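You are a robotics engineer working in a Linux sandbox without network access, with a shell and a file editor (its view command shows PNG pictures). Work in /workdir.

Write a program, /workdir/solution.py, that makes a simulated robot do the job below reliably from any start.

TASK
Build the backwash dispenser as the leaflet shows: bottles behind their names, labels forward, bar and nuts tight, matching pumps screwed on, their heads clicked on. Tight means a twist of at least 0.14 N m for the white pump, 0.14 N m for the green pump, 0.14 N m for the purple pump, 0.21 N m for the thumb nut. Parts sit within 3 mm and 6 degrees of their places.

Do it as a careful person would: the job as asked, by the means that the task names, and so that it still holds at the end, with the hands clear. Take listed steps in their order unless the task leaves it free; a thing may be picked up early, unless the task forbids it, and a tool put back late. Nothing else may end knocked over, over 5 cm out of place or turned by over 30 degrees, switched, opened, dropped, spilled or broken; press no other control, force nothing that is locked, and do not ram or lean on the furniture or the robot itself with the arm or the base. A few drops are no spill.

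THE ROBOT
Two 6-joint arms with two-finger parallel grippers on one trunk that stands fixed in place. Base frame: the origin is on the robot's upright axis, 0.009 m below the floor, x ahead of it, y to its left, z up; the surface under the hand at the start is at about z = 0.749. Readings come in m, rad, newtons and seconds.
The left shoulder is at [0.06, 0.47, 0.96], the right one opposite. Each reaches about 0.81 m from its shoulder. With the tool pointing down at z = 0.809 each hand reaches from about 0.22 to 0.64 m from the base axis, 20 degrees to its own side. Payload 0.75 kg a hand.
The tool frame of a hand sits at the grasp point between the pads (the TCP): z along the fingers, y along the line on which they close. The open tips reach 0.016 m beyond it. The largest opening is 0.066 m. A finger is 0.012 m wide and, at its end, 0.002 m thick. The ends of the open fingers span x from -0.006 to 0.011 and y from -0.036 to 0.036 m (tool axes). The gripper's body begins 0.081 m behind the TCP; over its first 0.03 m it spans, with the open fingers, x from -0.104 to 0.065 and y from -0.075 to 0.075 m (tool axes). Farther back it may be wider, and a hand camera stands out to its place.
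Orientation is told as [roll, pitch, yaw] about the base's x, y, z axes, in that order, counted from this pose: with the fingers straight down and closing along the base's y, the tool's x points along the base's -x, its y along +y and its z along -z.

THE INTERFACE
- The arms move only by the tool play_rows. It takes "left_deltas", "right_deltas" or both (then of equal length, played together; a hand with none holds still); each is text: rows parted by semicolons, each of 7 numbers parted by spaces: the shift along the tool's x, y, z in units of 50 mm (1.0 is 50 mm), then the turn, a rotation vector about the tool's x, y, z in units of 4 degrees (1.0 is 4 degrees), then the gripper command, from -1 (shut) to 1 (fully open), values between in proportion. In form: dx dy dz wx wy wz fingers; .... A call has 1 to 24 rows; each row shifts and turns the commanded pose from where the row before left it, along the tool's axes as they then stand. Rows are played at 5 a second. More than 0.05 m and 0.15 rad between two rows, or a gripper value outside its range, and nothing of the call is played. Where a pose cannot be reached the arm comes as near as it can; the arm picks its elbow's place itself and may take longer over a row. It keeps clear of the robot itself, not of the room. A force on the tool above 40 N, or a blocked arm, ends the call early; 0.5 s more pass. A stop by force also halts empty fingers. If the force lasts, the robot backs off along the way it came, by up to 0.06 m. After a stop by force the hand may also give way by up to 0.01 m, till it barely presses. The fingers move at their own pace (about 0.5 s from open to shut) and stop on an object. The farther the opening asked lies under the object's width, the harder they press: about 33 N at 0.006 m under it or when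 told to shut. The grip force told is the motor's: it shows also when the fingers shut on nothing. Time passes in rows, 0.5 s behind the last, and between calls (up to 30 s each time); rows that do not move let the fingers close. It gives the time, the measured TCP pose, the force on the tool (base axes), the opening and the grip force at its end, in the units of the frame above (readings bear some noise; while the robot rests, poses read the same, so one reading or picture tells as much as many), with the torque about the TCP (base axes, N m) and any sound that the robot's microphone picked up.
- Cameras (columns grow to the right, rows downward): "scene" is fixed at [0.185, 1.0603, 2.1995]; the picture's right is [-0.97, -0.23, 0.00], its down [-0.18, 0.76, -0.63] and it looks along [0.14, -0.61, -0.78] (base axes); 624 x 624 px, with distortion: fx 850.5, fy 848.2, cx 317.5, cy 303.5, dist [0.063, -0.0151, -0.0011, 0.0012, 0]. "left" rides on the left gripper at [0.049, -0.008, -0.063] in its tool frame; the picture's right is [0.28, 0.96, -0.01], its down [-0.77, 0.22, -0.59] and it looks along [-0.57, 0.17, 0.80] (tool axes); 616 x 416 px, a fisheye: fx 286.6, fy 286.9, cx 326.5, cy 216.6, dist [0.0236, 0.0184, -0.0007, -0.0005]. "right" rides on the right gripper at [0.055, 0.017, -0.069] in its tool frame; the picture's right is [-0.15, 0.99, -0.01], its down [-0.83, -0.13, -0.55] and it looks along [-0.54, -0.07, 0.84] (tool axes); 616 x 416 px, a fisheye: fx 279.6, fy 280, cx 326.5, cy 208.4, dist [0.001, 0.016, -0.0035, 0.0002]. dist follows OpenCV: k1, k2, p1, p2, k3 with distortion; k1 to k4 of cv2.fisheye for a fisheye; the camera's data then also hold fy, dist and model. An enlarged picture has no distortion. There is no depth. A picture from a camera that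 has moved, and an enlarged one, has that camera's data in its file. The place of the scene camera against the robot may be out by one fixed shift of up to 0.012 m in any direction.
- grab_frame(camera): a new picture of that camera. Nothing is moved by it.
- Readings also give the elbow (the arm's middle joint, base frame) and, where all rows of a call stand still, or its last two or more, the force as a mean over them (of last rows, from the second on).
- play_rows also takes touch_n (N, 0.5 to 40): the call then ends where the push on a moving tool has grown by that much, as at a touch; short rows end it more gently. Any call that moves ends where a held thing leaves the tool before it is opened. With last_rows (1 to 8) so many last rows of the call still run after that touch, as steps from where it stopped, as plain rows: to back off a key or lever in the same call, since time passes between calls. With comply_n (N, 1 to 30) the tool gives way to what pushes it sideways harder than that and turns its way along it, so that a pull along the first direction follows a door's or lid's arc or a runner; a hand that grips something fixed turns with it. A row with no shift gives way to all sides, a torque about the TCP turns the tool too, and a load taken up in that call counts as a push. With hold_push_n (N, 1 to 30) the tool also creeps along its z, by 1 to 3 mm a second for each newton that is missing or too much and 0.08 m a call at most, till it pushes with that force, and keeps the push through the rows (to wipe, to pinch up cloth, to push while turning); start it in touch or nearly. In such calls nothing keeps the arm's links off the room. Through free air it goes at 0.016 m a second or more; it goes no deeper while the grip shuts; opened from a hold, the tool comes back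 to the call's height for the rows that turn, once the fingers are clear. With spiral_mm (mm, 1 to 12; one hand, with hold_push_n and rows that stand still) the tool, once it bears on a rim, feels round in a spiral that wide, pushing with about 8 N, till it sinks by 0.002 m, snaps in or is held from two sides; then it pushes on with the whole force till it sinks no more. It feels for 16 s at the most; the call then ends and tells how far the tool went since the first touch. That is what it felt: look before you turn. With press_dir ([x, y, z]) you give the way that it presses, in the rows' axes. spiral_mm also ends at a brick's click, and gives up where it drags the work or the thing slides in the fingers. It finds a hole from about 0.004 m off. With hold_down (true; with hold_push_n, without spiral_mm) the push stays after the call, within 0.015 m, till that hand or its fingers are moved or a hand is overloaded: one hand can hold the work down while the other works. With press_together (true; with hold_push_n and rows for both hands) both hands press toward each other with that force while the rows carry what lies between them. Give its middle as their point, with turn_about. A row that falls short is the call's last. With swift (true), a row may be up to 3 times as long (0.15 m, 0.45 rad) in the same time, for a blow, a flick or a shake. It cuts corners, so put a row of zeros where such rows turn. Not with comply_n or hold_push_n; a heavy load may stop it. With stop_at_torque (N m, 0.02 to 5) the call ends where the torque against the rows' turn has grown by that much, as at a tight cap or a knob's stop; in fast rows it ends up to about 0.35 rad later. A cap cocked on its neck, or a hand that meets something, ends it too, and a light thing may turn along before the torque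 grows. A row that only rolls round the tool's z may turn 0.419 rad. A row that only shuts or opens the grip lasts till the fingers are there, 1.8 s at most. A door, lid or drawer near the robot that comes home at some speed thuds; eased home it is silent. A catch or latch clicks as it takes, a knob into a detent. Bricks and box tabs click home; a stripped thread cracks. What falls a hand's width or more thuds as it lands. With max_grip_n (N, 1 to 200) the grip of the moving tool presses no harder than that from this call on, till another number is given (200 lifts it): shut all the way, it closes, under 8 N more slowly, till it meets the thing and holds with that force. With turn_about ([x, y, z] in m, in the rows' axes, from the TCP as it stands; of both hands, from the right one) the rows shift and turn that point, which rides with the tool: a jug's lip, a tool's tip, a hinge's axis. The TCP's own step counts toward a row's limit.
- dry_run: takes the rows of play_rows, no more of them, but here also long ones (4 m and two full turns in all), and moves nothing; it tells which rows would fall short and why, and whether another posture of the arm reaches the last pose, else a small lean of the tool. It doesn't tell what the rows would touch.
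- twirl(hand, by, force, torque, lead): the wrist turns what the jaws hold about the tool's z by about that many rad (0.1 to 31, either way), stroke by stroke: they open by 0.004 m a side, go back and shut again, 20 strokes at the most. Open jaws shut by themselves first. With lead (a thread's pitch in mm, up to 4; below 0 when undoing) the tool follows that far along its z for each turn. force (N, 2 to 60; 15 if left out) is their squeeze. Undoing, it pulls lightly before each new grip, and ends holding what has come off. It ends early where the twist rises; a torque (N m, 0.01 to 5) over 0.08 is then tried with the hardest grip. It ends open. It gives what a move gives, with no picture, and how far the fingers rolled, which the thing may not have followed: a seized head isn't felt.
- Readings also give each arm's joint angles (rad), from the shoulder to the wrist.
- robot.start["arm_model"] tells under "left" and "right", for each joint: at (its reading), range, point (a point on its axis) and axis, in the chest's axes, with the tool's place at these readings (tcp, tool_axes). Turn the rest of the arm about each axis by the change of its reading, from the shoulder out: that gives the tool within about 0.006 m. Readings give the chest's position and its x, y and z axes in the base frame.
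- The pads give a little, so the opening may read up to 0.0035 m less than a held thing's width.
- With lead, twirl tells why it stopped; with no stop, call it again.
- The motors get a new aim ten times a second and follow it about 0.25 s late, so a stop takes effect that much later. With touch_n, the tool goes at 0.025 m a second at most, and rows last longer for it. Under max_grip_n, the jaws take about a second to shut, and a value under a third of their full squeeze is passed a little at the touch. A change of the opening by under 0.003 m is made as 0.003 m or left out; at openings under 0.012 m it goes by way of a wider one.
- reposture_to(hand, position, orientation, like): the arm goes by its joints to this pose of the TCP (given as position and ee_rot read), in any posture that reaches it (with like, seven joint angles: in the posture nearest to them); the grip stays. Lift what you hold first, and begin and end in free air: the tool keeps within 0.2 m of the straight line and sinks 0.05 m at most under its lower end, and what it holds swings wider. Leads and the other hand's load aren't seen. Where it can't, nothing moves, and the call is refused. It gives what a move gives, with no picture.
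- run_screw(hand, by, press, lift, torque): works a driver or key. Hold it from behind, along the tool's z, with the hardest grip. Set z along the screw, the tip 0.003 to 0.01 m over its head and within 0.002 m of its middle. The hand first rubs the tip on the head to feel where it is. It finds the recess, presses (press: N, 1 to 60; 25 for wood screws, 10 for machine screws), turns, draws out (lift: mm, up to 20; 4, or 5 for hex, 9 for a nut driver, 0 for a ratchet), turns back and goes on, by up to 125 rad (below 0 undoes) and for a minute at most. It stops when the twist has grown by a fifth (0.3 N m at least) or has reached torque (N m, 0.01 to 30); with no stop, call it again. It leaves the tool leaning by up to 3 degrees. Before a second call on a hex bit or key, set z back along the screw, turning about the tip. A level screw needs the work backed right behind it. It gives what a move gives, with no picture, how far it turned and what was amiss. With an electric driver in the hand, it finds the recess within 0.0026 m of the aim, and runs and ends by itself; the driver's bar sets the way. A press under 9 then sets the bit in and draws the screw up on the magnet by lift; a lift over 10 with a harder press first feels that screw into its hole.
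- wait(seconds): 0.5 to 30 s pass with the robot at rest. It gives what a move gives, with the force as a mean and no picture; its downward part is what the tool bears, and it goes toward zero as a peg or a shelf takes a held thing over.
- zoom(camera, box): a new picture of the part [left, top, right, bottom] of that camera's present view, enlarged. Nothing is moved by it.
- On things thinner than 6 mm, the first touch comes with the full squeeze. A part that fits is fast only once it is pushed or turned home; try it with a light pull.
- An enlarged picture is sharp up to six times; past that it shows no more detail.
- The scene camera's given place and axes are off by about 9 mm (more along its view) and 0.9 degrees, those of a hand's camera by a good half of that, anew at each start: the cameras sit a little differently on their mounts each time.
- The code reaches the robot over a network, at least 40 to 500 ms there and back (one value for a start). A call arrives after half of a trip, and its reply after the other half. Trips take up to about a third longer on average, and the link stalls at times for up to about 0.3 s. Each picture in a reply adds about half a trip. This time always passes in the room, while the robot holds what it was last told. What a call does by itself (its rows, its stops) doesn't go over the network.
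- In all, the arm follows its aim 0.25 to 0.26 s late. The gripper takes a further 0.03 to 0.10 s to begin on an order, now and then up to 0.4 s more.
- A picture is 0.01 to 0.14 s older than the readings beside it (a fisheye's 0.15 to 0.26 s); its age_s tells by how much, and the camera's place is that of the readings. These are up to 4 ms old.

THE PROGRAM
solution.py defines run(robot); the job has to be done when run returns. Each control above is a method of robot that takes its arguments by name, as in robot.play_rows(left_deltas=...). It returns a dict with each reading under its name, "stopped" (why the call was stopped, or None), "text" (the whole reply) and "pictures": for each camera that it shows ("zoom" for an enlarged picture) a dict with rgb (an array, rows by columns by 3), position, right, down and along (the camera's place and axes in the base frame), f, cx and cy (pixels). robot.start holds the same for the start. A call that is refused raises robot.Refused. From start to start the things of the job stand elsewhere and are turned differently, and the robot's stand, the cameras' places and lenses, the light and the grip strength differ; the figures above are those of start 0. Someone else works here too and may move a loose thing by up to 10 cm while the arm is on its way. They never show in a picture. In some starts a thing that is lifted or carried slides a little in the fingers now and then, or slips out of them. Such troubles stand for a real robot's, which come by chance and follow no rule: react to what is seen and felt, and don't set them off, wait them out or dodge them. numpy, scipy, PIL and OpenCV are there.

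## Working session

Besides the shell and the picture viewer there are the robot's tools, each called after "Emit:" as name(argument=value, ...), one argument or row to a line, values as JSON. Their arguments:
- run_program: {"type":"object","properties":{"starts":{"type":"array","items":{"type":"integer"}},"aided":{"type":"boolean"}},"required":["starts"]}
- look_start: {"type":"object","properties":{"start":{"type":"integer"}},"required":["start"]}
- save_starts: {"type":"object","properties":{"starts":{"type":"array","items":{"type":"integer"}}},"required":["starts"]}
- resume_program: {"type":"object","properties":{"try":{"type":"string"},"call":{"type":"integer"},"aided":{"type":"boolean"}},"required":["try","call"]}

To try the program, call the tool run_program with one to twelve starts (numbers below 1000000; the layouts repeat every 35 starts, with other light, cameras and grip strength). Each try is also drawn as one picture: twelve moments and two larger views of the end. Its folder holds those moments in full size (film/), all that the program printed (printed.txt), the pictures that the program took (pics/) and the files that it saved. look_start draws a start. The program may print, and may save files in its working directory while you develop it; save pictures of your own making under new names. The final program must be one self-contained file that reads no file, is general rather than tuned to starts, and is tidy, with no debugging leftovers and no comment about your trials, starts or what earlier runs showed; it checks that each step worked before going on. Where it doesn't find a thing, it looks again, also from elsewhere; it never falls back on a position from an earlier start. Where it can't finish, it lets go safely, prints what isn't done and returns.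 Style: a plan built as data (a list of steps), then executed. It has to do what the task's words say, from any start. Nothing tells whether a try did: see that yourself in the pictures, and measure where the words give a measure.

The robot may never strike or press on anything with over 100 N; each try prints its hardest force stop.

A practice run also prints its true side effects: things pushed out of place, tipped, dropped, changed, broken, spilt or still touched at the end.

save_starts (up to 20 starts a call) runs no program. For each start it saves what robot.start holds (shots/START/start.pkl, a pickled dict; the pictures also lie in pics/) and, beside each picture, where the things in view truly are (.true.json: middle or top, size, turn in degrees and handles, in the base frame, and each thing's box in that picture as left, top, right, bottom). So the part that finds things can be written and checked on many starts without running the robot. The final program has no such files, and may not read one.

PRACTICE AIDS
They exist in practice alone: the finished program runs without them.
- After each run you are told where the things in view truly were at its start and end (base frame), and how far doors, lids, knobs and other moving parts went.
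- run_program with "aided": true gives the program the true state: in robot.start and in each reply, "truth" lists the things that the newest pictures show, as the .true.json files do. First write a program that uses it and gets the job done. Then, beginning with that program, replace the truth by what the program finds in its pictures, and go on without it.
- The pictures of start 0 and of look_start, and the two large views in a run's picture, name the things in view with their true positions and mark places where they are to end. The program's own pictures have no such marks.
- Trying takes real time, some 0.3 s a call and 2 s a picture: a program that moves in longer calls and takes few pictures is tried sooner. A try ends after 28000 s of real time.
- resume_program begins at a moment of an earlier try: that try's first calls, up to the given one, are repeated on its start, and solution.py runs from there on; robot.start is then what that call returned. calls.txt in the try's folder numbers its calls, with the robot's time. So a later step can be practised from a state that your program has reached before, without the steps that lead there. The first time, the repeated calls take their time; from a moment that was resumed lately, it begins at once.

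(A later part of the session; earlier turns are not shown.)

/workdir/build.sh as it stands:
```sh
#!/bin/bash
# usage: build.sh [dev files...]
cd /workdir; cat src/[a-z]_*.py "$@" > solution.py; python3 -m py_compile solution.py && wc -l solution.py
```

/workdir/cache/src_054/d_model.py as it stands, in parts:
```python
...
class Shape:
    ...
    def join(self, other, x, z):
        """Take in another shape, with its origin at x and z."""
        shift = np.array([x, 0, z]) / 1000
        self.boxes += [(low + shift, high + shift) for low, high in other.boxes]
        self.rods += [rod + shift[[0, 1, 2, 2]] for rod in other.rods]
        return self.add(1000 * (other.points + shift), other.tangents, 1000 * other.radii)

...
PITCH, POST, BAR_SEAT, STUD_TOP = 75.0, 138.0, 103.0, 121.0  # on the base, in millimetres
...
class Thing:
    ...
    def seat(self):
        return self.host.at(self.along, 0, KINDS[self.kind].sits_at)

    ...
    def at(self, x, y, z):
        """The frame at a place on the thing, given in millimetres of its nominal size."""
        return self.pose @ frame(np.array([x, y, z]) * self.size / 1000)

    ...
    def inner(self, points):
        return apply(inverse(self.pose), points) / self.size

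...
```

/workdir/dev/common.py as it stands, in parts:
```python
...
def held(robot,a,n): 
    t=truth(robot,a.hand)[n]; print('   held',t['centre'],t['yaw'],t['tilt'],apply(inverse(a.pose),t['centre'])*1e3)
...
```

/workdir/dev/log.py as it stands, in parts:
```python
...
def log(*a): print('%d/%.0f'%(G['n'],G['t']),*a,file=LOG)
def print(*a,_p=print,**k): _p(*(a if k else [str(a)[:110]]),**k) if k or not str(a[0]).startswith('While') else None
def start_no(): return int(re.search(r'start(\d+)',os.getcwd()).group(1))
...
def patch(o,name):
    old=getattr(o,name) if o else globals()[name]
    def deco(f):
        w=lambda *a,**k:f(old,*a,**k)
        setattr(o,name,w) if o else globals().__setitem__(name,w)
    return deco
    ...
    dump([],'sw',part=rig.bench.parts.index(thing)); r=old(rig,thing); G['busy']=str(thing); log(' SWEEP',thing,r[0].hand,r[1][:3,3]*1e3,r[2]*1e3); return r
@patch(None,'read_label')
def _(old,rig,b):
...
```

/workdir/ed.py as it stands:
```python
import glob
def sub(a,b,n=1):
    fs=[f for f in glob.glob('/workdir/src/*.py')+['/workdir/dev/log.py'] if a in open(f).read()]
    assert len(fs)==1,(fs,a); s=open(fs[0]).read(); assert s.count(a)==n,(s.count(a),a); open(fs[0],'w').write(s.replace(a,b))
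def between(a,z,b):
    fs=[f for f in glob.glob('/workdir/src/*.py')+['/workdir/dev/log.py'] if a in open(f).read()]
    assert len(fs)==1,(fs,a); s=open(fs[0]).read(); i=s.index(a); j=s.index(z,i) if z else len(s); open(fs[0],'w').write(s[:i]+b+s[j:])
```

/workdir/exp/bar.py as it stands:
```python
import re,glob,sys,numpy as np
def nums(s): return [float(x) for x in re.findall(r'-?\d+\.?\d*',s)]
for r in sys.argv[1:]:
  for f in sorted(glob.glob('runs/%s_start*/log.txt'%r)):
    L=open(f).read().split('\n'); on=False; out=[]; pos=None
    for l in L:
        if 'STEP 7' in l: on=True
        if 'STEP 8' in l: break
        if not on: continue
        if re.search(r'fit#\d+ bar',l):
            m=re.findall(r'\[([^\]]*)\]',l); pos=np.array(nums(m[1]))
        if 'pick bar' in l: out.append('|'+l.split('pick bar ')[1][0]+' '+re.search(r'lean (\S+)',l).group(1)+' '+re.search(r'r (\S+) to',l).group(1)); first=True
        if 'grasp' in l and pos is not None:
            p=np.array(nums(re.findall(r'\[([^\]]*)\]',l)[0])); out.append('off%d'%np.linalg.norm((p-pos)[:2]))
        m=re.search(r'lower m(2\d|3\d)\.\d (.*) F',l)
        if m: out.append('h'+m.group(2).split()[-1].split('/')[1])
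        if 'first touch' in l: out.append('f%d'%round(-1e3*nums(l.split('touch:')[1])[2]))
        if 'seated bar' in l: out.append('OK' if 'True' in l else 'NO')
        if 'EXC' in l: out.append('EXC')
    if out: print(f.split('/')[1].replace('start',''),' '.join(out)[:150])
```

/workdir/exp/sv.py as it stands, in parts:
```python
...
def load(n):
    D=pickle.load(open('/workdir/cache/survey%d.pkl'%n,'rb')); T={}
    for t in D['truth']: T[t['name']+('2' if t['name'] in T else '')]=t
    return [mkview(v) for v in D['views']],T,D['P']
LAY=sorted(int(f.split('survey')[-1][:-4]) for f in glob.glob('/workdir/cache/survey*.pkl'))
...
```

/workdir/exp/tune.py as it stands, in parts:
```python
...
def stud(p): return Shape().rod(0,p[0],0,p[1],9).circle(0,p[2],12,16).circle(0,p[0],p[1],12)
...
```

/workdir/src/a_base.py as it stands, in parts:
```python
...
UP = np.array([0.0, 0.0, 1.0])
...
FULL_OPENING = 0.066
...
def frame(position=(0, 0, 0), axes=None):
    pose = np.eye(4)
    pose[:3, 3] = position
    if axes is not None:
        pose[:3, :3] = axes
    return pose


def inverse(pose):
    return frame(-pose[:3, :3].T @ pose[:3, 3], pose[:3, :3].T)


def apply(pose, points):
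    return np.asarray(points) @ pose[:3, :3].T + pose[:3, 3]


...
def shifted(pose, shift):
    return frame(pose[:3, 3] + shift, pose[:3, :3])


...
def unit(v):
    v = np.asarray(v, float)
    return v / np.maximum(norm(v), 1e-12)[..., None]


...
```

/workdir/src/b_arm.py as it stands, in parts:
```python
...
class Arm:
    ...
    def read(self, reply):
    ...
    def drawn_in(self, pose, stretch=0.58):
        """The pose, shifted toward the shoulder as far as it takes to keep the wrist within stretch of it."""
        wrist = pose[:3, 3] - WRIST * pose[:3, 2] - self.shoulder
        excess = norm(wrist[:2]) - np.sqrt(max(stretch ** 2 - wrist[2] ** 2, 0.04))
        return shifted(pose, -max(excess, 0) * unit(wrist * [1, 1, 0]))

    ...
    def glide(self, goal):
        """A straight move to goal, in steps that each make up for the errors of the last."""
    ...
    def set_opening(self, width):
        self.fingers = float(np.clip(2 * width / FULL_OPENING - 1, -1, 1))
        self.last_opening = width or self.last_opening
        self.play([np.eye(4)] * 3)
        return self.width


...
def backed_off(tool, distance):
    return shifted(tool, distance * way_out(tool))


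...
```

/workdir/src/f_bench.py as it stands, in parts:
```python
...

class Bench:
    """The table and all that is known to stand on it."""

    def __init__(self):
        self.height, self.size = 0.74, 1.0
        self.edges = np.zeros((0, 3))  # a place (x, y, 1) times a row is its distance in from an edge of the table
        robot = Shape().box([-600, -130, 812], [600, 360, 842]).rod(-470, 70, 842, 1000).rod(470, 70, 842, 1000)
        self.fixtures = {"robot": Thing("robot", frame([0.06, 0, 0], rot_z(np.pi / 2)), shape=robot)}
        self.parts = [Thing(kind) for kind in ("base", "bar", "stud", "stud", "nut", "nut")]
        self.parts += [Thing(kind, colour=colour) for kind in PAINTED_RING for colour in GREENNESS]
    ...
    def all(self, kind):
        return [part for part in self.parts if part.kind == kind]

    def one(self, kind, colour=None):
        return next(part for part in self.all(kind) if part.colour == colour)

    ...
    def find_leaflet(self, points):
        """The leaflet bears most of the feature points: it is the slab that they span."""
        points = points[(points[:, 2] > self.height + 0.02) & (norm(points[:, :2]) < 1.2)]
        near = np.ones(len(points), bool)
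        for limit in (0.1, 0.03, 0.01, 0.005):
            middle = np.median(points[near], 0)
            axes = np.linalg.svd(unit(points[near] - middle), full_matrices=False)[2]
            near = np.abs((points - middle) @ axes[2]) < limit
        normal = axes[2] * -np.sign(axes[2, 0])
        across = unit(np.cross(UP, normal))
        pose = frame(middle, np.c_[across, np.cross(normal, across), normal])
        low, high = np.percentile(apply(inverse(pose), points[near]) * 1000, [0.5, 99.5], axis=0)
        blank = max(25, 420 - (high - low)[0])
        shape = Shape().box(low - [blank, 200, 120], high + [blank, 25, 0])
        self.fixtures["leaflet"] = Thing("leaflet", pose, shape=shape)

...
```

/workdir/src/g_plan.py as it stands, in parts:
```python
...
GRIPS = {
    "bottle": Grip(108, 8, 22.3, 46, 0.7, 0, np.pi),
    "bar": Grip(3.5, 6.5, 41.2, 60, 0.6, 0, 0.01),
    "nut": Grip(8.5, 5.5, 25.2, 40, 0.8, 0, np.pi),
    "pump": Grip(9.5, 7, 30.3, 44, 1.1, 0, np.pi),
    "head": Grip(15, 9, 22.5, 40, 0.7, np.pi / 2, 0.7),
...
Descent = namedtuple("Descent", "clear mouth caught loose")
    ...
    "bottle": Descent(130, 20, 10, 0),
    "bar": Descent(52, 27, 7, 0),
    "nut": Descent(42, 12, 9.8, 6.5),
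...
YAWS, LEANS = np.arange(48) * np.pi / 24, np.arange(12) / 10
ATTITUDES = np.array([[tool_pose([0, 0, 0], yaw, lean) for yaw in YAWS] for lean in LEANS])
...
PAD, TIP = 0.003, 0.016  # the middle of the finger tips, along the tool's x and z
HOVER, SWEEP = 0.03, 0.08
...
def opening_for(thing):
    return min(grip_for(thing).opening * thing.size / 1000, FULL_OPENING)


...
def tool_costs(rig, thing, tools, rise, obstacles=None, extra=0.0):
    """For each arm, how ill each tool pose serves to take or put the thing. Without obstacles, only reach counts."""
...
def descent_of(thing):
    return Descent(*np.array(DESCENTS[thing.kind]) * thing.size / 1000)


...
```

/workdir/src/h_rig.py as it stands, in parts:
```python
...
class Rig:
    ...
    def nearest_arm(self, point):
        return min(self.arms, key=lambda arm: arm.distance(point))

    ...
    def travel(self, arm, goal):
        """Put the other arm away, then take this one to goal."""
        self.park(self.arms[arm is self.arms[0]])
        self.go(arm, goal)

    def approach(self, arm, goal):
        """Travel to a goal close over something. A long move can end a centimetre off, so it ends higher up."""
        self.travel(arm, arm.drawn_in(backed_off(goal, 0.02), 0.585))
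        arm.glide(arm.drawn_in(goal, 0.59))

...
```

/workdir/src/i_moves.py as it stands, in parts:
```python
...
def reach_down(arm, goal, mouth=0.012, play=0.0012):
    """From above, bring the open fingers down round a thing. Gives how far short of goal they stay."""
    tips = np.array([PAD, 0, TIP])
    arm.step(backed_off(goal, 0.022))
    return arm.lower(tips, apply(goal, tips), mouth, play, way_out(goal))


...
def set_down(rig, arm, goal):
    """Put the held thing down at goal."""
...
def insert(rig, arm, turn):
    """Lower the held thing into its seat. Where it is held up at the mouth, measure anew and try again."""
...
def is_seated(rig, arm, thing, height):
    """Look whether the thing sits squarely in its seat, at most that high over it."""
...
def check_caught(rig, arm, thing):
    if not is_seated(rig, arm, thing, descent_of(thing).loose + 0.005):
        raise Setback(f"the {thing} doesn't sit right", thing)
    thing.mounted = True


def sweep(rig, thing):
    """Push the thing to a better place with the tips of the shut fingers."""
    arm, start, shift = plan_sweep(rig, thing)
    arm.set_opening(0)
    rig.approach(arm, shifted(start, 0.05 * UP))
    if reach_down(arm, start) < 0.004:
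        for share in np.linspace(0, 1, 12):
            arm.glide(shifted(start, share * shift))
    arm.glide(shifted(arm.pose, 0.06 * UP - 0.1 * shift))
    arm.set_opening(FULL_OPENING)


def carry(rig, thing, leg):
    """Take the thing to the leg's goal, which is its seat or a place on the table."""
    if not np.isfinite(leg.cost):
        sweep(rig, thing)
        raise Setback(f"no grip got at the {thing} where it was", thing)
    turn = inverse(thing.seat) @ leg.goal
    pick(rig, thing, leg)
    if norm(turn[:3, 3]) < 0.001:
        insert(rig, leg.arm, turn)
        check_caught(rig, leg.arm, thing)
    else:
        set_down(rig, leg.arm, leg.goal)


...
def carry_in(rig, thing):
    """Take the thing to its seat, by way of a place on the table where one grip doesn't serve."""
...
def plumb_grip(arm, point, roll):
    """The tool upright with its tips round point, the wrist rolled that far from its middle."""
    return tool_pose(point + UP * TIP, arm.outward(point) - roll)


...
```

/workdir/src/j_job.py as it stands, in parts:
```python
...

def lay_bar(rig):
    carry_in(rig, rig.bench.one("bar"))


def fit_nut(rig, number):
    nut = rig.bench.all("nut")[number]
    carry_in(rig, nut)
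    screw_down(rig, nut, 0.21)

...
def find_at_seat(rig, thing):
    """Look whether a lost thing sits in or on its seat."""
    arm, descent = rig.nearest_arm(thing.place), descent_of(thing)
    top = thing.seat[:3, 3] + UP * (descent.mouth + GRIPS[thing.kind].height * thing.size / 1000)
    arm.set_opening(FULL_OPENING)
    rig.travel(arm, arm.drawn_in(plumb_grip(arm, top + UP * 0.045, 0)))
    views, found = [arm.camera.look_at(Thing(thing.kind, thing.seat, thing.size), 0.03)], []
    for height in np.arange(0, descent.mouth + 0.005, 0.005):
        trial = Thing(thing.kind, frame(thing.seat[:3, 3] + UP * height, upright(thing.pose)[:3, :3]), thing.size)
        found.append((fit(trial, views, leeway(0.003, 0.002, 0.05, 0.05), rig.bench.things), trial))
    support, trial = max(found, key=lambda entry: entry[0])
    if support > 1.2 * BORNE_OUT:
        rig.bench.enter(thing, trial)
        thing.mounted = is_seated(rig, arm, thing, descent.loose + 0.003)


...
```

```bash
cd /workdir && grep -n "^def unit" -A3 src/a_base.py; cat > exp/leaf.py <<'E'
exec(open('/workdir/exp/ck.py').read())
def show(n,P,T):
    B=Bench(); B.find_leaflet(P); L=B.fixtures['leaflet']; lo,hi=L.shape.boxes[0]; Q=L.inner(P); t=T.get('leaflet')
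    c=L.inner(np.array(t['centre']))[0] if t else 0; w=t['size'][0]/2 if t else 0
    return '%s n%d/%d pad %d,%d'%(n,(np.abs(Q[:,2])<.005).sum(),len(P),1e3*(c-w-lo[0]),1e3*(hi[0]-c-w))
out=[]
for n in LAY:
    D=pickle.load(open('/workdir/cache/survey%d.pkl'%n,'rb')); out.append(show(n,D['P'],{t['name']:t for t in D['truth']}))
D=pickle.load(open('/workdir/cache/rc/055_123_66_fs.pkl','rb')); out.append(show(123,D['points'],{t['name']:t for t in D['truth']}))
print(' | '.join(out))
E
python3 exp/leaf.py
cat > /tmp/e.py <<'E'
from ed import *
sub('''        near = np.ones(len(points), bool)
        for limit in (0.1, 0.03, 0.01, 0.005):
            middle = np.median(points[near], 0)
            axes = np.linalg.svd(unit(points[near] - middle), full_matrices=False)[2]
            near = np.abs((points - middle) @ axes[2]) < limit
        normal = axes[2] * -np.sign(axes[2, 0])
        across = unit(np.cross(UP, normal))
        pose = frame(middle, np.c_[across, np.cross(normal, across), normal])
        low, high = np.percentile(apply(inverse(pose), points[near]) * 1000, [0.5, 99.5], axis=0)
''','''        points = in_one_plane(points)
        normal = normal_of(points) * -np.sign(normal_of(points)[0])
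        across = unit(np.cross(UP, normal))
        pose = frame(points.mean(0), np.c_[across, np.cross(normal, across), normal])
        low, high = np.percentile(apply(inverse(pose), points) * 1000, [0.5, 99.5], axis=0)
''')
sub('''class Bench:
''','''def normal_of(points):
    return np.linalg.svd(points - points.mean(0), full_matrices=False)[2][2]


def in_one_plane(points):
    """The largest set of the points that lies in one plane."""
    chance = np.random.default_rng(0)
    trios = (chance.choice(points, 3, replace=False) for _ in range(300))
    return max((points[np.abs((points - trio[0]) @ normal_of(trio)) < 0.005] for trio in trios), key=len)


class Bench:
''')
E
PYTHONPATH=. python3 /tmp/e.py; python3 exp/leaf.py
```

```text
97:def unit(v):
98-    v = np.asarray(v, float)
99-    return v / np.maximum(norm(v), 1e-12)[..., None]
100-
0 n281/526 pad 273,249 | 1 n704/719 pad 193,282 | 2 n12/707 pad 181,271 | 3 n569/577 pad 231,237 | 4 n555/558 pad 229,217 | 5 n686/693 pad 230,234 | 6 n140/773 pad 230,222 | 8 n720/729 pad 216,258 | 9 n616/629 pad 265,185 | 10 n3/548 pad 288,429 | 12 n630/634 pad 192,255 | 13 n569/582 pad 170,274 | 123 n7/732 pad 50,19
0 n521/526 pad 217,235 | 1 n703/719 pad 205,269 | 2 n684/707 pad 200,258 | 3 n569/577 pad 239,229 | 4 n553/558 pad 228,217 | 5 n687/693 pad 235,229 | 6 n769/773 pad 221,239 | 8 n722/729 pad 227,247 | 9 n615/629 pad 257,192 | 10 n547/548 pad 196,267 | 12 n632/634 pad 202,245 | 13 n571/582 pad 181,263 | 123 n723/732 pad 20,17
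```

```bash
cd /workdir && N=22 W=200 ./lg 054 122 640 700; grep -h "STEP 7" runs/054_start{118,120,121,122,125,126,127,129}/log.txt | cut -c1-30 | tr '\n' ' '; grep -n "def glide" -A22 src/b_arm.py; grep -n "def step" -A8 src/b_arm.py;  grep -n "def nudge" -A12 src/b_arm.py
```

```text
645 lower m0.0 1.8/17.6 1.5/12.6 0.8/9.3 0.5/6.1 0.5/4.3 0.4/3.3 0.7/0.6 0.6/-1.4 F [-10.3 12.8 -2.6]
646 yawfix 11.5
664 lower m29.4 1.6/33.3 0.6/33.1 0.1/33.0 0.1/33.0 0.5/30.8 0.4/30.8 1.0/28.1 0.9/27.1 1.4/27.3 0.5/24.7 0.3/22.2 0.3/19.7 1.6/18.1 0.2/14.6 0.1/11.7 0.5/10.4 0.4/8.6 1.3/8.4 1.8/8.2 F [5.6 -8. 14.1]
668 fit#65 base 0.66 [-1.7 -1.4 -1.3 0. 0. 2.9] [381.3 -30.5 751.6] y89.0 t0.0 T[381 -26 810] y90 t0
669 fit#66 bar 0.84 [-0.5 -0.2 -0.1 81.7 17.4 -2.6] [383. -31.1 868.5] y88.7 t3.5 T[383 -26 868] y-91 t4
669 seated bar False [1.7 -0.5 8.4 60.4 9.9 -5.5]
669 EXC Setback the bar doesn't sit right
678 fit#67 base 0.73 [0.2 0. 0. 0. 0. 8.5] [381.5 -30.5 751.6] y89.5 t0.0 T[381 -26 810] y90 t0
679 fit#68 bar 0.83 [0. -0.1 0. -1.8 3.7 -0.3] [382.6 -30. 869.7] y88.6 t4.1 T[383 -26 868] y-91 t4
679 seated bar False [1.2 0.5 9.5 58.5 42.3 -14.7]
679 STEP 7 lay the locking bar on cpu82
679 pick bar right lean 0.4 cost 0.4 r 0.55->0.54 to [381.5 -30.5 860.1] y89.5 t0.0
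683 fit#69 bar 0.83 [-0.1 0. -0. -0. 0. 0.5] [382.5 -30. 869.6] y88.6 t4.1 T[383 -26 868] y-91 t4
695 lower m12.0 1.1/24.2 1.4/22.8 1.1/19.2 1.8/16.1 1.3/14.8 1.1/12.2 0.9/10.4 0.4/8.1 1.0/6.5 0.6/3.6 0.6/1.6 0.5/0.2 F [2.9 1.7 3.1]
696 grasp w43.6 g29 [382.7 -29.9 883.2] T[382 -26 868] y-91 t4
699 fit#70 bar 0.87 [0.4 1. -0.3 13.7 -4.6 4.1] [383.8 -28.8 915.3] y88.9 t4.5 T[384 -25 914] y-90 t4
436/687 STEP 7 lay the locking 505/793 STEP 7 lay the locking 612/1018 STEP 7 lay the lockin 751/1298 STEP 7 lay the lockin 775/1333 STEP 7 lay the lockin 845/1474 STEP 7 lay the lockin 376/567 STEP 7 lay the locking 603/955 STEP 7 lay the locking 679/1061 STEP 7 lay the lockin 550/848 STEP 7 lay the locking 517/859 STEP 7 lay the locking 468/822 STEP 7 lay the locking 515/927 STEP 7 lay the locking 444/803 STEP 7 lay the locking 179:    def glide(self, goal):
180-        """A straight move to goal, in steps that each make up for the errors of the last."""
181-        start = self.pose
182-        twist = gap(start, goal)
183-        count = int(norm(twist[:3]) / 0.03) + 1
184-        for k in range(count):
185-            if not any(self.step(nudged(start, twist * (k + 1) / count)) for _ in range(2)):
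186-                raise Setback("the hand can't go on")
187-
188-    def nudge(self, key, shift):
189-        """A fine shift of the key point, which is given in the tool's frame.
190-
191-        Rows that don't turn the tool are followed best, so this finds the one that, after friction, gives the shift.
192-        """
193-        tool, jacobian = self.chain.jacobian(self.q)
194-        by_joints = jacobian[:3] - skew(tool[:3, :3] @ key) @ jacobian[3:]
195-        by_shift = np.linalg.inv(self.chain.jacobian(self.q + self.lead)[1])[:, :3]
196-        asked, stick = np.zeros(3), 0.8 * self.stick
197-        for _ in range(40):
198-            lead = self.lead + by_shift @ asked
199-            free = lead - np.clip(lead, np.minimum(-stick, self.lead), np.maximum(stick, self.lead))
200-            asked += 0.5 * (shift - by_joints @ free) - 0.02 * asked
201-        return self.slide(asked)
168:    def step(self, goal, pace=0.008):
169-        """One short move to goal through free air. Each joint's friction is taken up first."""
170-        target = self.chain.solve(inverse(self.foot()) @ goal, self.q + self.errors[:6])
171-        if target is None:
172-            return False
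173-        turn = target - self.errors[:6] - self.q
174-        take_up = np.sign(turn) * np.maximum(0.85 * self.stick - np.sign(turn) * self.lead, 0)
175-        twist = gap(self.pose, goal)
176-        count = int(max(norm(twist[:3]) / pace, norm(twist[3:]) / 0.1)) + 1
188:    def nudge(self, key, shift):
189-        """A fine shift of the key point, which is given in the tool's frame.
190-
191-        Rows that don't turn the tool are followed best, so this finds the one that, after friction, gives the shift.
192-        """
193-        tool, jacobian = self.chain.jacobian(self.q)
194-        by_joints = jacobian[:3] - skew(tool[:3, :3] @ key) @ jacobian[3:]
195-        by_shift = np.linalg.inv(self.chain.jacobian(self.q + self.lead)[1])[:, :3]
196-        asked, stick = np.zeros(3), 0.8 * self.stick
197-        for _ in range(40):
198-            lead = self.lead + by_shift @ asked
199-            free = lead - np.clip(lead, np.minimum(-stick, self.lead), np.maximum(stick, self.lead))
200-            asked += 0.5 * (shift - by_joints @ free) - 0.02 * asked
```

```bash
cd /workdir && cat > /tmp/e.py <<'E'
from ed import *
sub('"bar": Descent(52, 27, 7, 0),','"bar": Descent(52, 27, 15.5, 0),')
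sub('''def sweep(rig, thing):
''','''def look_over(rig, thing):
    """Take the nearest hand, open, to a place above the thing's seat. Gives its arm."""
    arm = rig.nearest_arm(thing.place)
    top = thing.seat[:3, 3] + UP * (descent_of(thing).mouth + GRIPS[thing.kind].height * thing.size / 1000)
    arm.set_opening(FULL_OPENING)
    rig.travel(arm, arm.drawn_in(plumb_grip(arm, top + UP * 0.045, 0)))
    return arm


def jog(rig, bar, swing):
    """Push the bar's higher end to and fro with the open fingers, so that it drops over its stud. Gives the arm."""
    base = bar.host
    end = -np.sign(bar.pose[:, 2] @ base.pose[:, 0]) * (POST + PITCH) / 2
    grips = inverse(base.pose) @ base.at(end, 0, STUD_TOP - 4) @ ATTITUDES[:7, ::len(YAWS) // 2] @ frame([-PAD, 0, -TIP])
    costs = tool_costs(rig, bar, base.pose @ grips, HOVER)
    hand, lean, yaw = np.unravel_index(costs.argmin(), costs.shape)
    arm, grip = rig.arms[hand], grips[lean, yaw]
    arm.set_opening(opening_for(bar))
    rig.approach(arm, backed_off(base.pose @ grip, HOVER + 0.01))
    if not is_seated(rig, arm, bar, 0.005):
        reach_down(arm, base.pose @ grip)
        slack = (opening_for(bar) - GRIPS["bar"].width * bar.size / 1000) / 2
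        for aside in (slack - swing, slack + swing, swing - slack, -slack - swing, 0):
            arm.glide(base.pose @ grip @ frame([0, aside, 0]))
        arm.glide(shifted(arm.pose, UP * HOVER))
    return arm


def sweep(rig, thing):
''')
sub('''        insert(rig, leg.arm, turn)
        check_caught(rig, leg.arm, thing)
    else:
        set_down(rig, leg.arm, leg.goal)
''','''        insert(rig, leg.arm, turn)
        settle(rig, leg.arm, thing)
    else:
        set_down(rig, leg.arm, leg.goal)
''')
sub('''def sweep(rig, thing):
''','''def settle(rig, arm, thing):
    """See that a thing has gone into its seat. The bar may need help."""
    for swing in (0.003, 0.004, 0.006):
        if thing.kind != "bar" or is_seated(rig, arm, thing, 0.005):
            break
        arm = jog(rig, thing, swing)
    check_caught(rig, arm, thing)


def sweep(rig, thing):
''')
sub('''    arm, descent = rig.nearest_arm(thing.place), descent_of(thing)
    top = thing.seat[:3, 3] + UP * (descent.mouth + GRIPS[thing.kind].height * thing.size / 1000)
    arm.set_opening(FULL_OPENING)
    rig.travel(arm, arm.drawn_in(plumb_grip(arm, top + UP * 0.045, 0)))
''','''    arm, descent = look_over(rig, thing), descent_of(thing)
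''')
sub('''def lay_bar(rig):
    carry_in(rig, rig.bench.one("bar"))
''','''def lay_bar(rig):
    bar = rig.bench.one("bar")
    if bar.taken_from is not None and not bar.is_over_seat:  # it may have drawn a bottle out with it
        for bottle in rig.bench.all("bottle"):
            carry_in(rig, bottle)
            check_caught(rig, look_over(rig, bottle), bottle)
    carry_in(rig, bar)
''')
sub('''@patch(None,'read_label')''','''@patch(None,'jog')
def _(old,rig,bar,swing): log(' JOG',swing); return old(rig,bar,swing)
@patch(None,'read_label')''')
E
PYTHONPATH=. python3 /tmp/e.py
cat > dev/skew.py <<'E'
G['stop']=8
@patch(None,'roll')
def _(old,arm,angle,*a,**k):
    if arm.held and arm.held.kind=='bar' and not G.get('skewed'):
        G['skewed']=1; angle+=(.016,-.016,.024,-.024)[start_no()%4]
    return old(arm,angle,*a,**k)
E
./build.sh dev/log.py dev/skew.py; awk 'length>120' src/*.py
```

```text
2932 solution.py
    grips = inverse(base.pose) @ base.at(end, 0, STUD_TOP - 4) @ ATTITUDES[:7, ::len(YAWS) // 2] @ frame([-PAD, 0, -TIP])
```

Emit:
run_program(
  starts=[118,120,121,122,123,125,126,127,100,93],
  aided=true,
)

```text
start 118: the program ran to its end; ended at 826 s after 547 calls; force stops 0; side effects: none; picture: runs/056_start118/film.png
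truly, at the start (base frame, m): dispenser base middle [0.599, -0.063, 0.804], turned -54.0 degrees; white shampoo bottle middle [0.675, 0.171, 0.803], turned -118.0 degrees; green conditioner bottle middle [0.686, 0.255, 0.803], turned -133.0 degrees; purple toner bottle middle [0.615, 0.307, 0.803], turned -146.0 degrees; locking bar middle [0.528, 0.295, 0.762], turned -60.0 degrees; white pump middle [0.628, -0.33, 0.818], turned -129.0 degrees; white pump head middle [0.497, -0.312, 0.757], turned -128.0 degrees; green pump middle [0.615, -0.274, 0.818], turned 105.0 degrees; green pump head middle [0.444, -0.293, 0.757], turned 129.0 degrees; purple pump middle [0.641, -0.386, 0.818], turned -29.0 degrees; purple pump head middle [0.343, -0.403, 0.757], turned -8.0 degrees; thumb nut middle [0.339, -0.201, 0.754], turned -94.0 degrees; thumb nut middle [0.367, -0.32, 0.754], turned -101.0 degrees; pump stand middle [0.628, -0.33, 0.794], turned -77.0 degrees; bar rest middle [0.526, 0.297, 0.754], turned -93.0 degrees
truly, at the end (base frame, m): dispenser base middle [0.349, -0.03, 0.804], turned -95.0 degrees; white shampoo bottle middle [0.355, 0.039, 0.814], turned -95.0 degrees; green conditioner bottle middle [0.349, -0.031, 0.814], turned -96.0 degrees; purple toner bottle middle [0.343, -0.1, 0.814], turned -96.0 degrees; locking bar middle [0.349, -0.03, 0.846], turned -95.0 degrees; white pump middle [0.628, -0.33, 0.818], turned -129.0 degrees; white pump head middle [0.497, -0.312, 0.757], turned -128.0 degrees; green pump middle [0.615, -0.274, 0.818], turned 105.0 degrees; green pump head middle [0.444, -0.293, 0.757], turned 129.0 degrees; purple pump middle [0.641, -0.386, 0.818], turned -29.0 degrees; purple pump head middle [0.343, -0.403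, 0.757], turned -8.0 degrees; thumb nut middle [0.475, -0.171, 0.754], turned -101.0 degrees; thumb nut middle [0.367, -0.32, 0.754], turned -101.0 degrees

start 120: the program ran to its end; ended at 920 s after 592 calls; force stops 0; side effects: none; picture: runs/056_start120/film.png
truly, at the start (base frame, m): dispenser base middle [0.504, 0.116, 0.802], turned -177.0 degrees; white shampoo bottle middle [0.656, 0.399, 0.8], turned -103.0 degrees; green conditioner bottle middle [0.5, 0.3, 0.8], turned -11.0 degrees; purple toner bottle middle [0.544, 0.416, 0.8], turned -69.0 degrees; locking bar middle [0.419, 0.417, 0.753], turned -106.0 degrees; white pump middle [0.678, -0.082, 0.817], turned -4.0 degrees; white pump head middle [0.637, -0.302, 0.749], turned -154.0 degrees; green pump middle [0.662, -0.21, 0.817], turned -123.0 degrees; green pump head middle [0.407, -0.095, 0.749], turned -95.0 degrees; purple pump middle [0.67, -0.146, 0.817], turned 3.0 degrees; purple pump head middle [0.517, -0.034, 0.749], turned 33.0 degrees; thumb nut middle [0.503, -0.29, 0.746], turned -139.0 degrees; thumb nut middle [0.383, -0.225, 0.746], turned -81.0 degrees
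truly, at the end (base frame, m): dispenser base middle [0.381, -0.019, 0.802], turned -79.0 degrees; white shampoo bottle middle [0.366, 0.057, 0.813], turned -79.0 degrees; green conditioner bottle middle [0.381, -0.019, 0.813], turned -79.0 degrees; purple toner bottle middle [0.395, -0.097, 0.813], turned -80.0 degrees; locking bar middle [0.381, -0.019, 0.849], turned 101.0 degrees; white pump middle [0.678, -0.082, 0.817], turned -4.0 degrees; white pump head middle [0.637, -0.302, 0.749], turned -154.0 degrees; green pump middle [0.662, -0.21, 0.817], turned -123.0 degrees; green pump head middle [0.441, -0.309, 0.749], turned -22.0 degrees; purple pump middle [0.67, -0.146, 0.817], turned 3.0 degrees; purple pump head middle [0.528, -0.206, 0.749], turned 49.0 degrees; thumb nut middle [0.503, -0.29, 0.746], turned -139.0 degrees; thumb nut middle [0.397, -0.272, 0.746], turned -88.0 degrees

start 121: the program ran to its end; ended at 654 s after 452 calls; force stops 0; side effects: none; picture: runs/056_start121/film.png
truly, at the start (base frame, m): dispenser base middle [0.409, -0.109, 0.804], turned 142.0 degrees; white shampoo bottle middle [0.433, 0.118, 0.803], turned -92.0 degrees; green conditioner bottle middle [0.472, 0.239, 0.803], turned -39.0 degrees; purple toner bottle middle [0.407, 0.33, 0.803], turned -131.0 degrees; locking bar middle [0.29, 0.212, 0.76], turned 102.0 degrees; white pump middle [0.605, -0.351, 0.819], turned 24.0 degrees; white pump head middle [0.417, -0.304, 0.755], turned 13.0 degrees; green pump middle [0.616, -0.23, 0.819], turned 125.0 degrees; green pump head middle [0.471, -0.351, 0.755], turned -30.0 degrees; purple pump middle [0.611, -0.29, 0.819], turned 152.0 degrees; purple pump head middle [0.43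, -0.452, 0.755], turned -75.0 degrees; thumb nut middle [0.294, -0.313, 0.752], turned -62.0 degrees; thumb nut middle [0.413, -0.517, 0.752], turned -126.0 degrees; bar rest middle [0.288, 0.215, 0.751], turned -98.0 degrees; pump stand middle [0.611, -0.29, 0.794], turned -95.0 degrees
truly, at the end (base frame, m): dispenser base middle [0.36, -0.066, 0.804], turned 140.0 degrees; white shampoo bottle middle [0.416, -0.113, 0.814], turned 140.0 degrees; green conditioner bottle middle [0.36, -0.067, 0.814], turned 139.0 degrees; purple toner bottle middle [0.303, -0.019, 0.814], turned 141.0 degrees; locking bar middle [0.36, -0.066, 0.849], turned 140.0 degrees; white pump middle [0.605, -0.351, 0.819], turned 24.0 degrees; white pump head middle [0.417, -0.304, 0.755], turned 13.0 degrees; green pump middle [0.616, -0.23, 0.819], turned 125.0 degrees; green pump head middle [0.471, -0.351, 0.755], turned -30.0 degrees; purple pump middle [0.611, -0.29, 0.819], turned 152.0 degrees; purple pump head middle [0.43, -0.452, 0.755], turned -75.0 degrees; thumb nut middle [0.294, -0.313, 0.752], turned -62.0 degrees; thumb nut middle [0.413, -0.517, 0.752], turned -126.0 degrees

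start 122: the program ran to its end; ended at 1305 s after 773 calls; force stops 0; side effects: none; picture: runs/056_start122/film.png
truly, at the start (base frame, m): dispenser base middle [0.587, -0.038, 0.81], turned 80.0 degrees; white shampoo bottle middle [0.577, 0.369, 0.809], turned -76.0 degrees; green conditioner bottle middle [0.65, 0.295, 0.809], turned -112.0 degrees; purple toner bottle middle [0.545, 0.201, 0.809], turned 105.0 degrees; locking bar middle [0.464, 0.236, 0.762], turned -112.0 degrees; white pump middle [0.606, -0.421, 0.826], turned -96.0 degrees; white pump head middle [0.353, -0.162, 0.758], turned -33.0 degrees; green pump middle [0.652, -0.375, 0.826], turned -80.0 degrees; green pump head middle [0.445, -0.405, 0.758], turned -133.0 degrees; purple pump middle [0.698, -0.328, 0.826], turned -167.0 degrees; purple pump head middle [0.367, -0.327, 0.758], turned -83.0 degrees; thumb nut middle [0.412, -0.193, 0.754], turned -105.0 degrees; thumb nut middle [0.407, -0.268, 0.754], turned -76.0 degrees; bar rest middle [0.463, 0.232, 0.753], turned -95.0 degrees
truly, at the end (base frame, m): dispenser base middle [0.384, -0.027, 0.81], turned 88.0 degrees; white shampoo bottle middle [0.382, -0.107, 0.822], turned 88.0 degrees; green conditioner bottle middle [0.384, -0.028, 0.822], turned 88.0 degrees; purple toner bottle middle [0.387, 0.051, 0.822], turned 88.0 degrees; locking bar middle [0.384, -0.027, 0.858], turned -91.0 degrees; white pump middle [0.606, -0.421, 0.826], turned -96.0 degrees; white pump head middle [0.47, -0.281, 0.758], turned -15.0 degrees; green pump middle [0.652, -0.375, 0.826], turned -80.0 degrees; green pump head middle [0.445, -0.405, 0.758], turned -133.0 degrees; purple pump middle [0.698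, -0.328, 0.826], turned -167.0 degrees; purple pump head middle [0.367, -0.327, 0.758], turned -83.0 degrees; thumb nut middle [0.523, -0.295, 0.754], turned -125.0 degrees; thumb nut middle [0.407, -0.268, 0.754], turned -76.0 degrees

start 123: the program ran to its end; ended at 616 s after 424 calls; force stops 0; side effects: none; picture: runs/056_start123/film.png
truly, at the start (base frame, m): dispenser base middle [0.481, -0.073, 0.793], turned 164.0 degrees; white shampoo bottle middle [0.622, 0.25, 0.792], turned -111.0 degrees; green conditioner bottle middle [0.535, 0.328, 0.792], turned -12.0 degrees; purple toner bottle middle [0.492, 0.142, 0.792], turned -70.0 degrees; locking bar middle [0.347, 0.284, 0.751], turned -68.0 degrees; white pump middle [0.569, -0.323, 0.807], turned 78.0 degrees; white pump head middle [0.438, -0.489, 0.747], turned 24.0 degrees; green pump middle [0.597, -0.435, 0.807], turned -126.0 degrees; green pump head middle [0.436, -0.239, 0.747], turned 120.0 degrees; purple pump middle [0.583, -0.379, 0.807], turned 102.0 degrees; purple pump head middle [0.46, -0.419, 0.747], turned -117.0 degrees; thumb nut middle [0.305, -0.234, 0.744], turned 77.0 degrees; thumb nut middle [0.343, -0.278, 0.744], turned -37.0 degrees; pump stand middle [0.583, -0.379, 0.784], turned -76.0 degrees; bar rest middle [0.352, 0.281, 0.743], turned -56.0 degrees
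truly, at the end (base frame, m): dispenser base middle [0.323, -0.024, 0.793], turned 115.0 degrees; white shampoo bottle middle [0.353, -0.087, 0.803], turned 116.0 degrees; green conditioner bottle middle [0.324, -0.025, 0.803], turned 115.0 degrees; purple toner bottle middle [0.294, 0.038, 0.803], turned 116.0 degrees; locking bar middle [0.324, -0.025, 0.835], turned -65.0 degrees; white pump middle [0.569, -0.323, 0.807], turned 78.0 degrees; white pump head middle [0.438, -0.489, 0.747], turned 24.0 degrees; green pump middle [0.597, -0.435, 0.807], turned -126.0 degrees; green pump head middle [0.436, -0.239, 0.747], turned 120.0 degrees; purple pump middle [0.583, -0.379, 0.807], turned 102.0 degrees; purple pump head middle [0.46, -0.419, 0.747], turned -117.0 degrees; thumb nut middle [0.305, -0.234, 0.744], turned 77.0 degrees; thumb nut middle [0.343, -0.278, 0.744], turned -37.0 degrees

start 125: the program ran to its end; ended at 905 s after 576 calls; force stops 0; side effects: none; picture: runs/056_start125/film.png
truly, at the start (base frame, m): dispenser base middle [0.438, -0.057, 0.789], turned -4.0 degrees; white shampoo bottle middle [0.578, 0.185, 0.788], turned -70.0 degrees; green conditioner bottle middle [0.703, 0.295, 0.788], turned -124.0 degrees; purple toner bottle middle [0.587, 0.325, 0.788], turned -64.0 degrees; locking bar middle [0.431, 0.297, 0.747], turned -116.0 degrees; white pump middle [0.563, -0.216, 0.804], turned -127.0 degrees; white pump head middle [0.448, -0.271, 0.742], turned 157.0 degrees; green pump middle [0.558, -0.274, 0.804], turned -80.0 degrees; green pump head middle [0.344, -0.353, 0.742], turned 93.0 degrees; purple pump middle [0.553, -0.332, 0.804], turned 174.0 degrees; purple pump head middle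 [0.379, -0.254, 0.742], turned -68.0 degrees; thumb nut middle [0.342, -0.17, 0.739], turned -103.0 degrees; thumb nut middle [0.499, -0.406, 0.739], turned -115.0 degrees; pump stand middle [0.558, -0.274, 0.78], turned -95.0 degrees; bar rest middle [0.435, 0.297, 0.738], turned -134.0 degrees; leaflet middle [0.735, -0.159, 0.859], turned -95.0 degrees
truly, at the end (base frame, m): dispenser base middle [0.325, -0.03, 0.789], turned 82.0 degrees; white shampoo bottle middle [0.315, -0.1, 0.799], turned 83.0 degrees; green conditioner bottle middle [0.324, -0.031, 0.799], turned 82.0 degrees; purple toner bottle middle [0.334, 0.04, 0.799], turned 82.0 degrees; locking bar middle [0.324, -0.03, 0.832], turned 82.0 degrees; white pump middle [0.563, -0.216, 0.804], turned -127.0 degrees; white pump head middle [0.448, -0.271, 0.742], turned 157.0 degrees; green pump middle [0.558, -0.274, 0.804], turned -80.0 degrees; green pump head middle [0.344, -0.353, 0.742], turned 93.0 degrees; purple pump middle [0.553, -0.332, 0.804], turned 174.0 degrees; purple pump head middle [0.379, -0.254, 0.742], turned -68.0 degrees; thumb nut middle [0.395, -0.299, 0.739], turned -118.0 degrees; thumb nut middle [0.499, -0.406, 0.739], turned -115.0 degrees

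start 126: the program ran to its end; ended at 1160 s after 664 calls; force stops 0; side effects: none; picture: runs/056_start126/film.png
truly, at the start (base frame, m): dispenser base middle [0.436, -0.011, 0.797], turned -162.0 degrees; white shampoo bottle middle [0.635, 0.226, 0.796], turned -113.0 degrees; green conditioner bottle middle [0.573, 0.139, 0.796], turned 119.0 degrees; purple toner bottle middle [0.626, 0.325, 0.796], turned -97.0 degrees; locking bar middle [0.383, 0.273, 0.752], turned 87.0 degrees; white pump middle [0.454, -0.34, 0.812], turned -90.0 degrees; white pump head middle [0.33, -0.319, 0.747], turned 105.0 degrees; green pump middle [0.446, -0.402, 0.812], turned 110.0 degrees; green pump head middle [0.271, -0.231, 0.747], turned -26.0 degrees; purple pump middle [0.463, -0.279, 0.812], turned -23.0 degrees; purple pump head middle [0.361, -0.272, 0.747], turned 75.0 degrees; thumb nut middle [0.415, -0.154, 0.744], turned -65.0 degrees; thumb nut middle [0.263, -0.429, 0.744], turned -133.0 degrees; pump stand middle [0.454, -0.34, 0.787], turned -98.0 degrees; bar rest middle [0.385, 0.277, 0.743], turned -87.0 degrees; leaflet middle [0.73, -0.1, 0.864], turned -97.0 degrees
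truly, at the end (base frame, m): dispenser base middle [0.299, -0.054, 0.797], turned -90.0 degrees; white shampoo bottle middle [0.3, 0.021, 0.808], turned -90.0 degrees; green conditioner bottle middle [0.299, -0.053, 0.808], turned -89.0 degrees; purple toner bottle middle [0.299, -0.128, 0.808], turned -90.0 degrees; locking bar middle [0.299, -0.054, 0.843], turned 90.0 degrees; white pump middle [0.454, -0.34, 0.812], turned -90.0 degrees; white pump head middle [0.33, -0.319, 0.747], turned 105.0 degrees; green pump middle [0.446, -0.402, 0.812], turned 110.0 degrees; green pump head middle [0.257, -0.299, 0.747], turned -90.0 degrees; purple pump middle [0.463, -0.279, 0.812], turned -23.0 degrees; purple pump head middle [0.461, -0.167, 0.747], turned -149.0 degrees; thumb nut middle [0.517, -0.175, 0.744], turned -87.0 degrees; thumb nut middle [0.263, -0.429, 0.744], turned -133.0 degrees

start 127: the program ran to its end; ended at 1078 s after 650 calls; force stops 0; side effects: none; picture: runs/056_start127/film.png
truly, at the start (base frame, m): dispenser base middle [0.486, -0.151, 0.801], turned -93.0 degrees; white shampoo bottle middle [0.568, 0.198, 0.799], turned -111.0 degrees; green conditioner bottle middle [0.555, 0.112, 0.799], turned -84.0 degrees; purple toner bottle middle [0.503, 0.285, 0.799], turned 179.0 degrees; locking bar middle [0.356, 0.096, 0.751], turned 82.0 degrees; white pump middle [0.505, -0.498, 0.816], turned 163.0 degrees; white pump head middle [0.403, -0.505, 0.748], turned 85.0 degrees; green pump middle [0.549, -0.449, 0.816], turned -167.0 degrees; green pump head middle [0.309, -0.405, 0.748], turned -61.0 degrees; purple pump middle [0.592, -0.4, 0.816], turned -145.0 degrees; purple pump head middle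 [0.345, -0.539, 0.748], turned -138.0 degrees; thumb nut middle [0.261, -0.242, 0.744], turned -95.0 degrees; thumb nut middle [0.243, -0.396, 0.744], turned -99.0 degrees; bar rest middle [0.355, 0.095, 0.742], turned -106.0 degrees; pump stand middle [0.549, -0.449, 0.789], turned -132.0 degrees
truly, at the end (base frame, m): dispenser base middle [0.375, -0.078, 0.801], turned -37.0 degrees; white shampoo bottle middle [0.311, -0.03, 0.812], turned -37.0 degrees; green conditioner bottle middle [0.374, -0.077, 0.812], turned -37.0 degrees; purple toner bottle middle [0.438, -0.126, 0.812], turned -38.0 degrees; locking bar middle [0.375, -0.078, 0.849], turned -37.0 degrees; white pump middle [0.505, -0.498, 0.816], turned 163.0 degrees; white pump head middle [0.403, -0.505, 0.748], turned 85.0 degrees; green pump middle [0.549, -0.449, 0.816], turned -167.0 degrees; green pump head middle [0.309, -0.405, 0.748], turned -61.0 degrees; purple pump middle [0.592, -0.4, 0.816], turned -145.0 degrees; purple pump head middle [0.345, -0.539, 0.748], turned -138.0 degrees; thumb nut middle [0.261, -0.242, 0.744], turned -95.0 degrees; thumb nut middle [0.243, -0.396, 0.744], turned -99.0 degrees

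start 100: the program ran to its end; ended at 1295 s after 431 calls; force stops 0; side effects: none; picture: runs/056_start100/film.png
truly, at the start (base frame, m): dispenser base middle [0.575, 0.02, 0.808], turned -87.0 degrees; white shampoo bottle middle [0.515, 0.406, 0.807], turned -56.0 degrees; green conditioner bottle middle [0.657, 0.264, 0.807], turned -159.0 degrees; purple toner bottle middle [0.531, 0.279, 0.807], turned -71.0 degrees; locking bar middle [0.42, 0.25, 0.761], turned -91.0 degrees; white pump middle [0.559, -0.214, 0.824], turned -3.0 degrees; white pump head middle [0.412, -0.126, 0.756], turned 20.0 degrees; green pump middle [0.554, -0.343, 0.824], turned 100.0 degrees; green pump head middle [0.355, -0.266, 0.756], turned -135.0 degrees; purple pump middle [0.556, -0.279, 0.824], turned 67.0 degrees; purple pump head middle [0.433, -0.081, 0.756], turned -84.0 degrees; thumb nut middle [0.364, -0.368, 0.753], turned -105.0 degrees; thumb nut middle [0.406, -0.218, 0.753], turned -60.0 degrees; bar rest middle [0.417, 0.255, 0.752], turned -91.0 degrees; pump stand middle [0.556, -0.279, 0.798], turned -93.0 degrees
truly, at the end (base frame, m): dispenser base middle [0.575, 0.02, 0.808], turned -87.0 degrees; white shampoo bottle middle [0.515, 0.406, 0.807], turned -56.0 degrees; green conditioner bottle middle [0.657, 0.264, 0.807], turned -159.0 degrees; purple toner bottle middle [0.531, 0.279, 0.807], turned -71.0 degrees; locking bar middle [0.395, 0.452, 0.748], turned 60.0 degrees; white pump middle [0.559, -0.214, 0.824], turned -3.0 degrees; white pump head middle [0.32, -0.091, 0.756], turned 18.0 degrees; green pump middle [0.554, -0.343, 0.824], turned 100.0 degrees; green pump head middle [0.355, -0.266,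 0.756], turned -135.0 degrees; purple pump middle [0.556, -0.279, 0.824], turned 67.0 degrees; purple pump head middle [0.433, -0.081, 0.756], turned -84.0 degrees; thumb nut middle [0.364, -0.368, 0.753], turned -105.0 degrees; thumb nut middle [0.406, -0.218, 0.753], turned -60.0 degrees
('Stopped: the white head is nowhere to be seen. Not done: bring the base within reach; read the names on the

start 93: the program ran to its end; ended at 806 s after 585 calls; force stops 0; side effects: none; picture: runs/056_start93/film.png
truly, at the start (base frame, m): dispenser base middle [0.438, -0.034, 0.792], turned 9.0 degrees; white shampoo bottle middle [0.494, 0.347, 0.791], turned -94.0 degrees; green conditioner bottle middle [0.427, 0.078, 0.791], turned -178.0 degrees; purple toner bottle middle [0.586, 0.307, 0.791], turned -137.0 degrees; locking bar middle [0.353, 0.289, 0.75], turned -104.0 degrees; white pump middle [0.452, -0.284, 0.806], turned -18.0 degrees; white pump head middle [0.375, -0.164, 0.745], turned -79.0 degrees; green pump middle [0.459, -0.4, 0.806], turned -160.0 degrees; green pump head middle [0.353, -0.253, 0.745], turned -92.0 degrees; purple pump middle [0.455, -0.342, 0.806], turned 96.0 degrees; purple pump head middle [0.269, -0.326, 0.745], turned -79.0 degrees; thumb nut middle [0.322, -0.191, 0.742], turned -89.0 degrees; thumb nut middle [0.226, -0.225, 0.742], turned -57.0 degrees; pump stand middle [0.455, -0.342, 0.782], turned -86.0 degrees; bar rest middle [0.357, 0.291, 0.741], turned -93.0 degrees
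truly, at the end (base frame, m): dispenser base middle [0.342, -0.011, 0.792], turned -46.0 degrees; white shampoo bottle middle [0.294, 0.04, 0.802], turned -46.0 degrees; green conditioner bottle middle [0.342, -0.011, 0.802], turned -46.0 degrees; purple toner bottle middle [0.391, -0.06, 0.802], turned -46.0 degrees; locking bar middle [0.343, -0.011, 0.835], turned -46.0 degrees; white pump middle [0.452, -0.284, 0.806], turned -18.0 degrees; white pump head middle [0.272, -0.155, 0.745], turned 38.0 degrees; green pump middle [0.459, -0.4, 0.806], turned -160.0 degrees; green pump head middle [0.353, -0.253, 0.745], turned -92.0 degrees; purple pump middle [0.455, -0.342, 0.806], turned 96.0 degrees; purple pump head middle [0.269, -0.326, 0.745], turned -79.0 degrees; thumb nut middle [0.322, -0.191, 0.742], turned -89.0 degrees; thumb nut middle [0.226, -0.225, 0.742], turned -57.0 degrees
```

```bash
cd /workdir && sed -i "s/        if 'EXC' in l: out.append('EXC')/        if 'EXC' in l: out.append('EXC')\n        if 'JOG' in l: out.append('JOG')/" exp/bar.py; python3 exp/bar.py 056; python3 sumlog.py 056 | grep -v 'first touch' | cut -c1-130 | head -50
```

```text
056_118 |l 0.1 0.50->0.58 off68 h25.6 h5.9 OK OK
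056_120 |l 0.1 0.36->0.59 off68 h5.4 NO JOG NO OK OK
056_121 |l 0.0 0.34->0.61 off67 h28.0 h5.4 OK OK
056_122 |l 0.3 0.44->0.60 off0 h24.8 h0.2 OK OK
056_123 |l 0.0 0.34->0.56 off4 h25.9 h3.1 OK OK
056_125 |l 0.0 0.41->0.57 off66 h4.5 OK OK
056_126 |l 0.2 0.38->0.58 off1 h10.9 NO JOG NO NO JOG OK OK OK
056_127 |l 0.4 0.35->0.63 off1 h25.7 h0.5 OK OK
056_93 |l 0.0 0.35->0.56 off66 h26.3 h5.9 OK OK
== 93 585/806  7 lay the locking bar on cpu64 J12 BAD 8 ['head [  58.5 -160.2 -143.5] y84 t0']
== 100 431/1295  2 bring the base within reach cpu41 J12 BAD 12 ['bar [-421.8 -150.4 -103.3] y147 t0']
    112 MOVED white pump head [-92. 35. 0.] yaw -2.0 tilt 0 since 105
    112 EXC the white head is not where it was
    426 EXC in recover Failed the white head is nowhere to be seen
== 118 547/826  7 lay the locking bar on cpu61 J12 BAD 8 ['head [ 287.5  184.5 -143.3] y-33 t0']
== 120 592/919  7 lay the locking bar on cpu63 J12 BAD 8 ['head [ 312.5  188.8 -142.7] y-75 t0']
== 121 452/653  7 lay the locking bar on cpu61 J12 BAD 8 ['head [-201.2  149.  -143.2] y-127 t0']
== 122 773/1304  7 lay the locking bar on cpu118 J12 BAD 8 ['head [-237.8  -89.9 -142.8] y-103 t0']
    129 MOVED nut [ 486. -207. 754.] 0
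    129 EXC the nut is not where it was
    334 !! (right hand): the held thing left the tool
== 123 424/616  7 lay the locking bar on cpu52 J12 BAD 8 ['head [-507.7   99.7 -142.1] y-91 t0']
== 125 576/905  7 lay the locking bar on cpu99 J12 BAD 8 ['head [-235.2 -164.9 -142.5] y75 t0']
== 126 664/1159  7 lay the locking bar on cpu166 J12 BAD 8 ['head [ 265.9   31.1 -142.6] y-165 t0']
    113 MOVED purple pump head [-54. 75. 0.] yaw 5.0 tilt 0 since 107
    113 EXC the purple head is not where it was
    258 !! (right hand): the held thing left the tool
== 127 650/1077  7 lay the locking bar on cpu86 J12 BAD 8 ['head [ 263.2 -305.4 -142. ] y122 t0']
```

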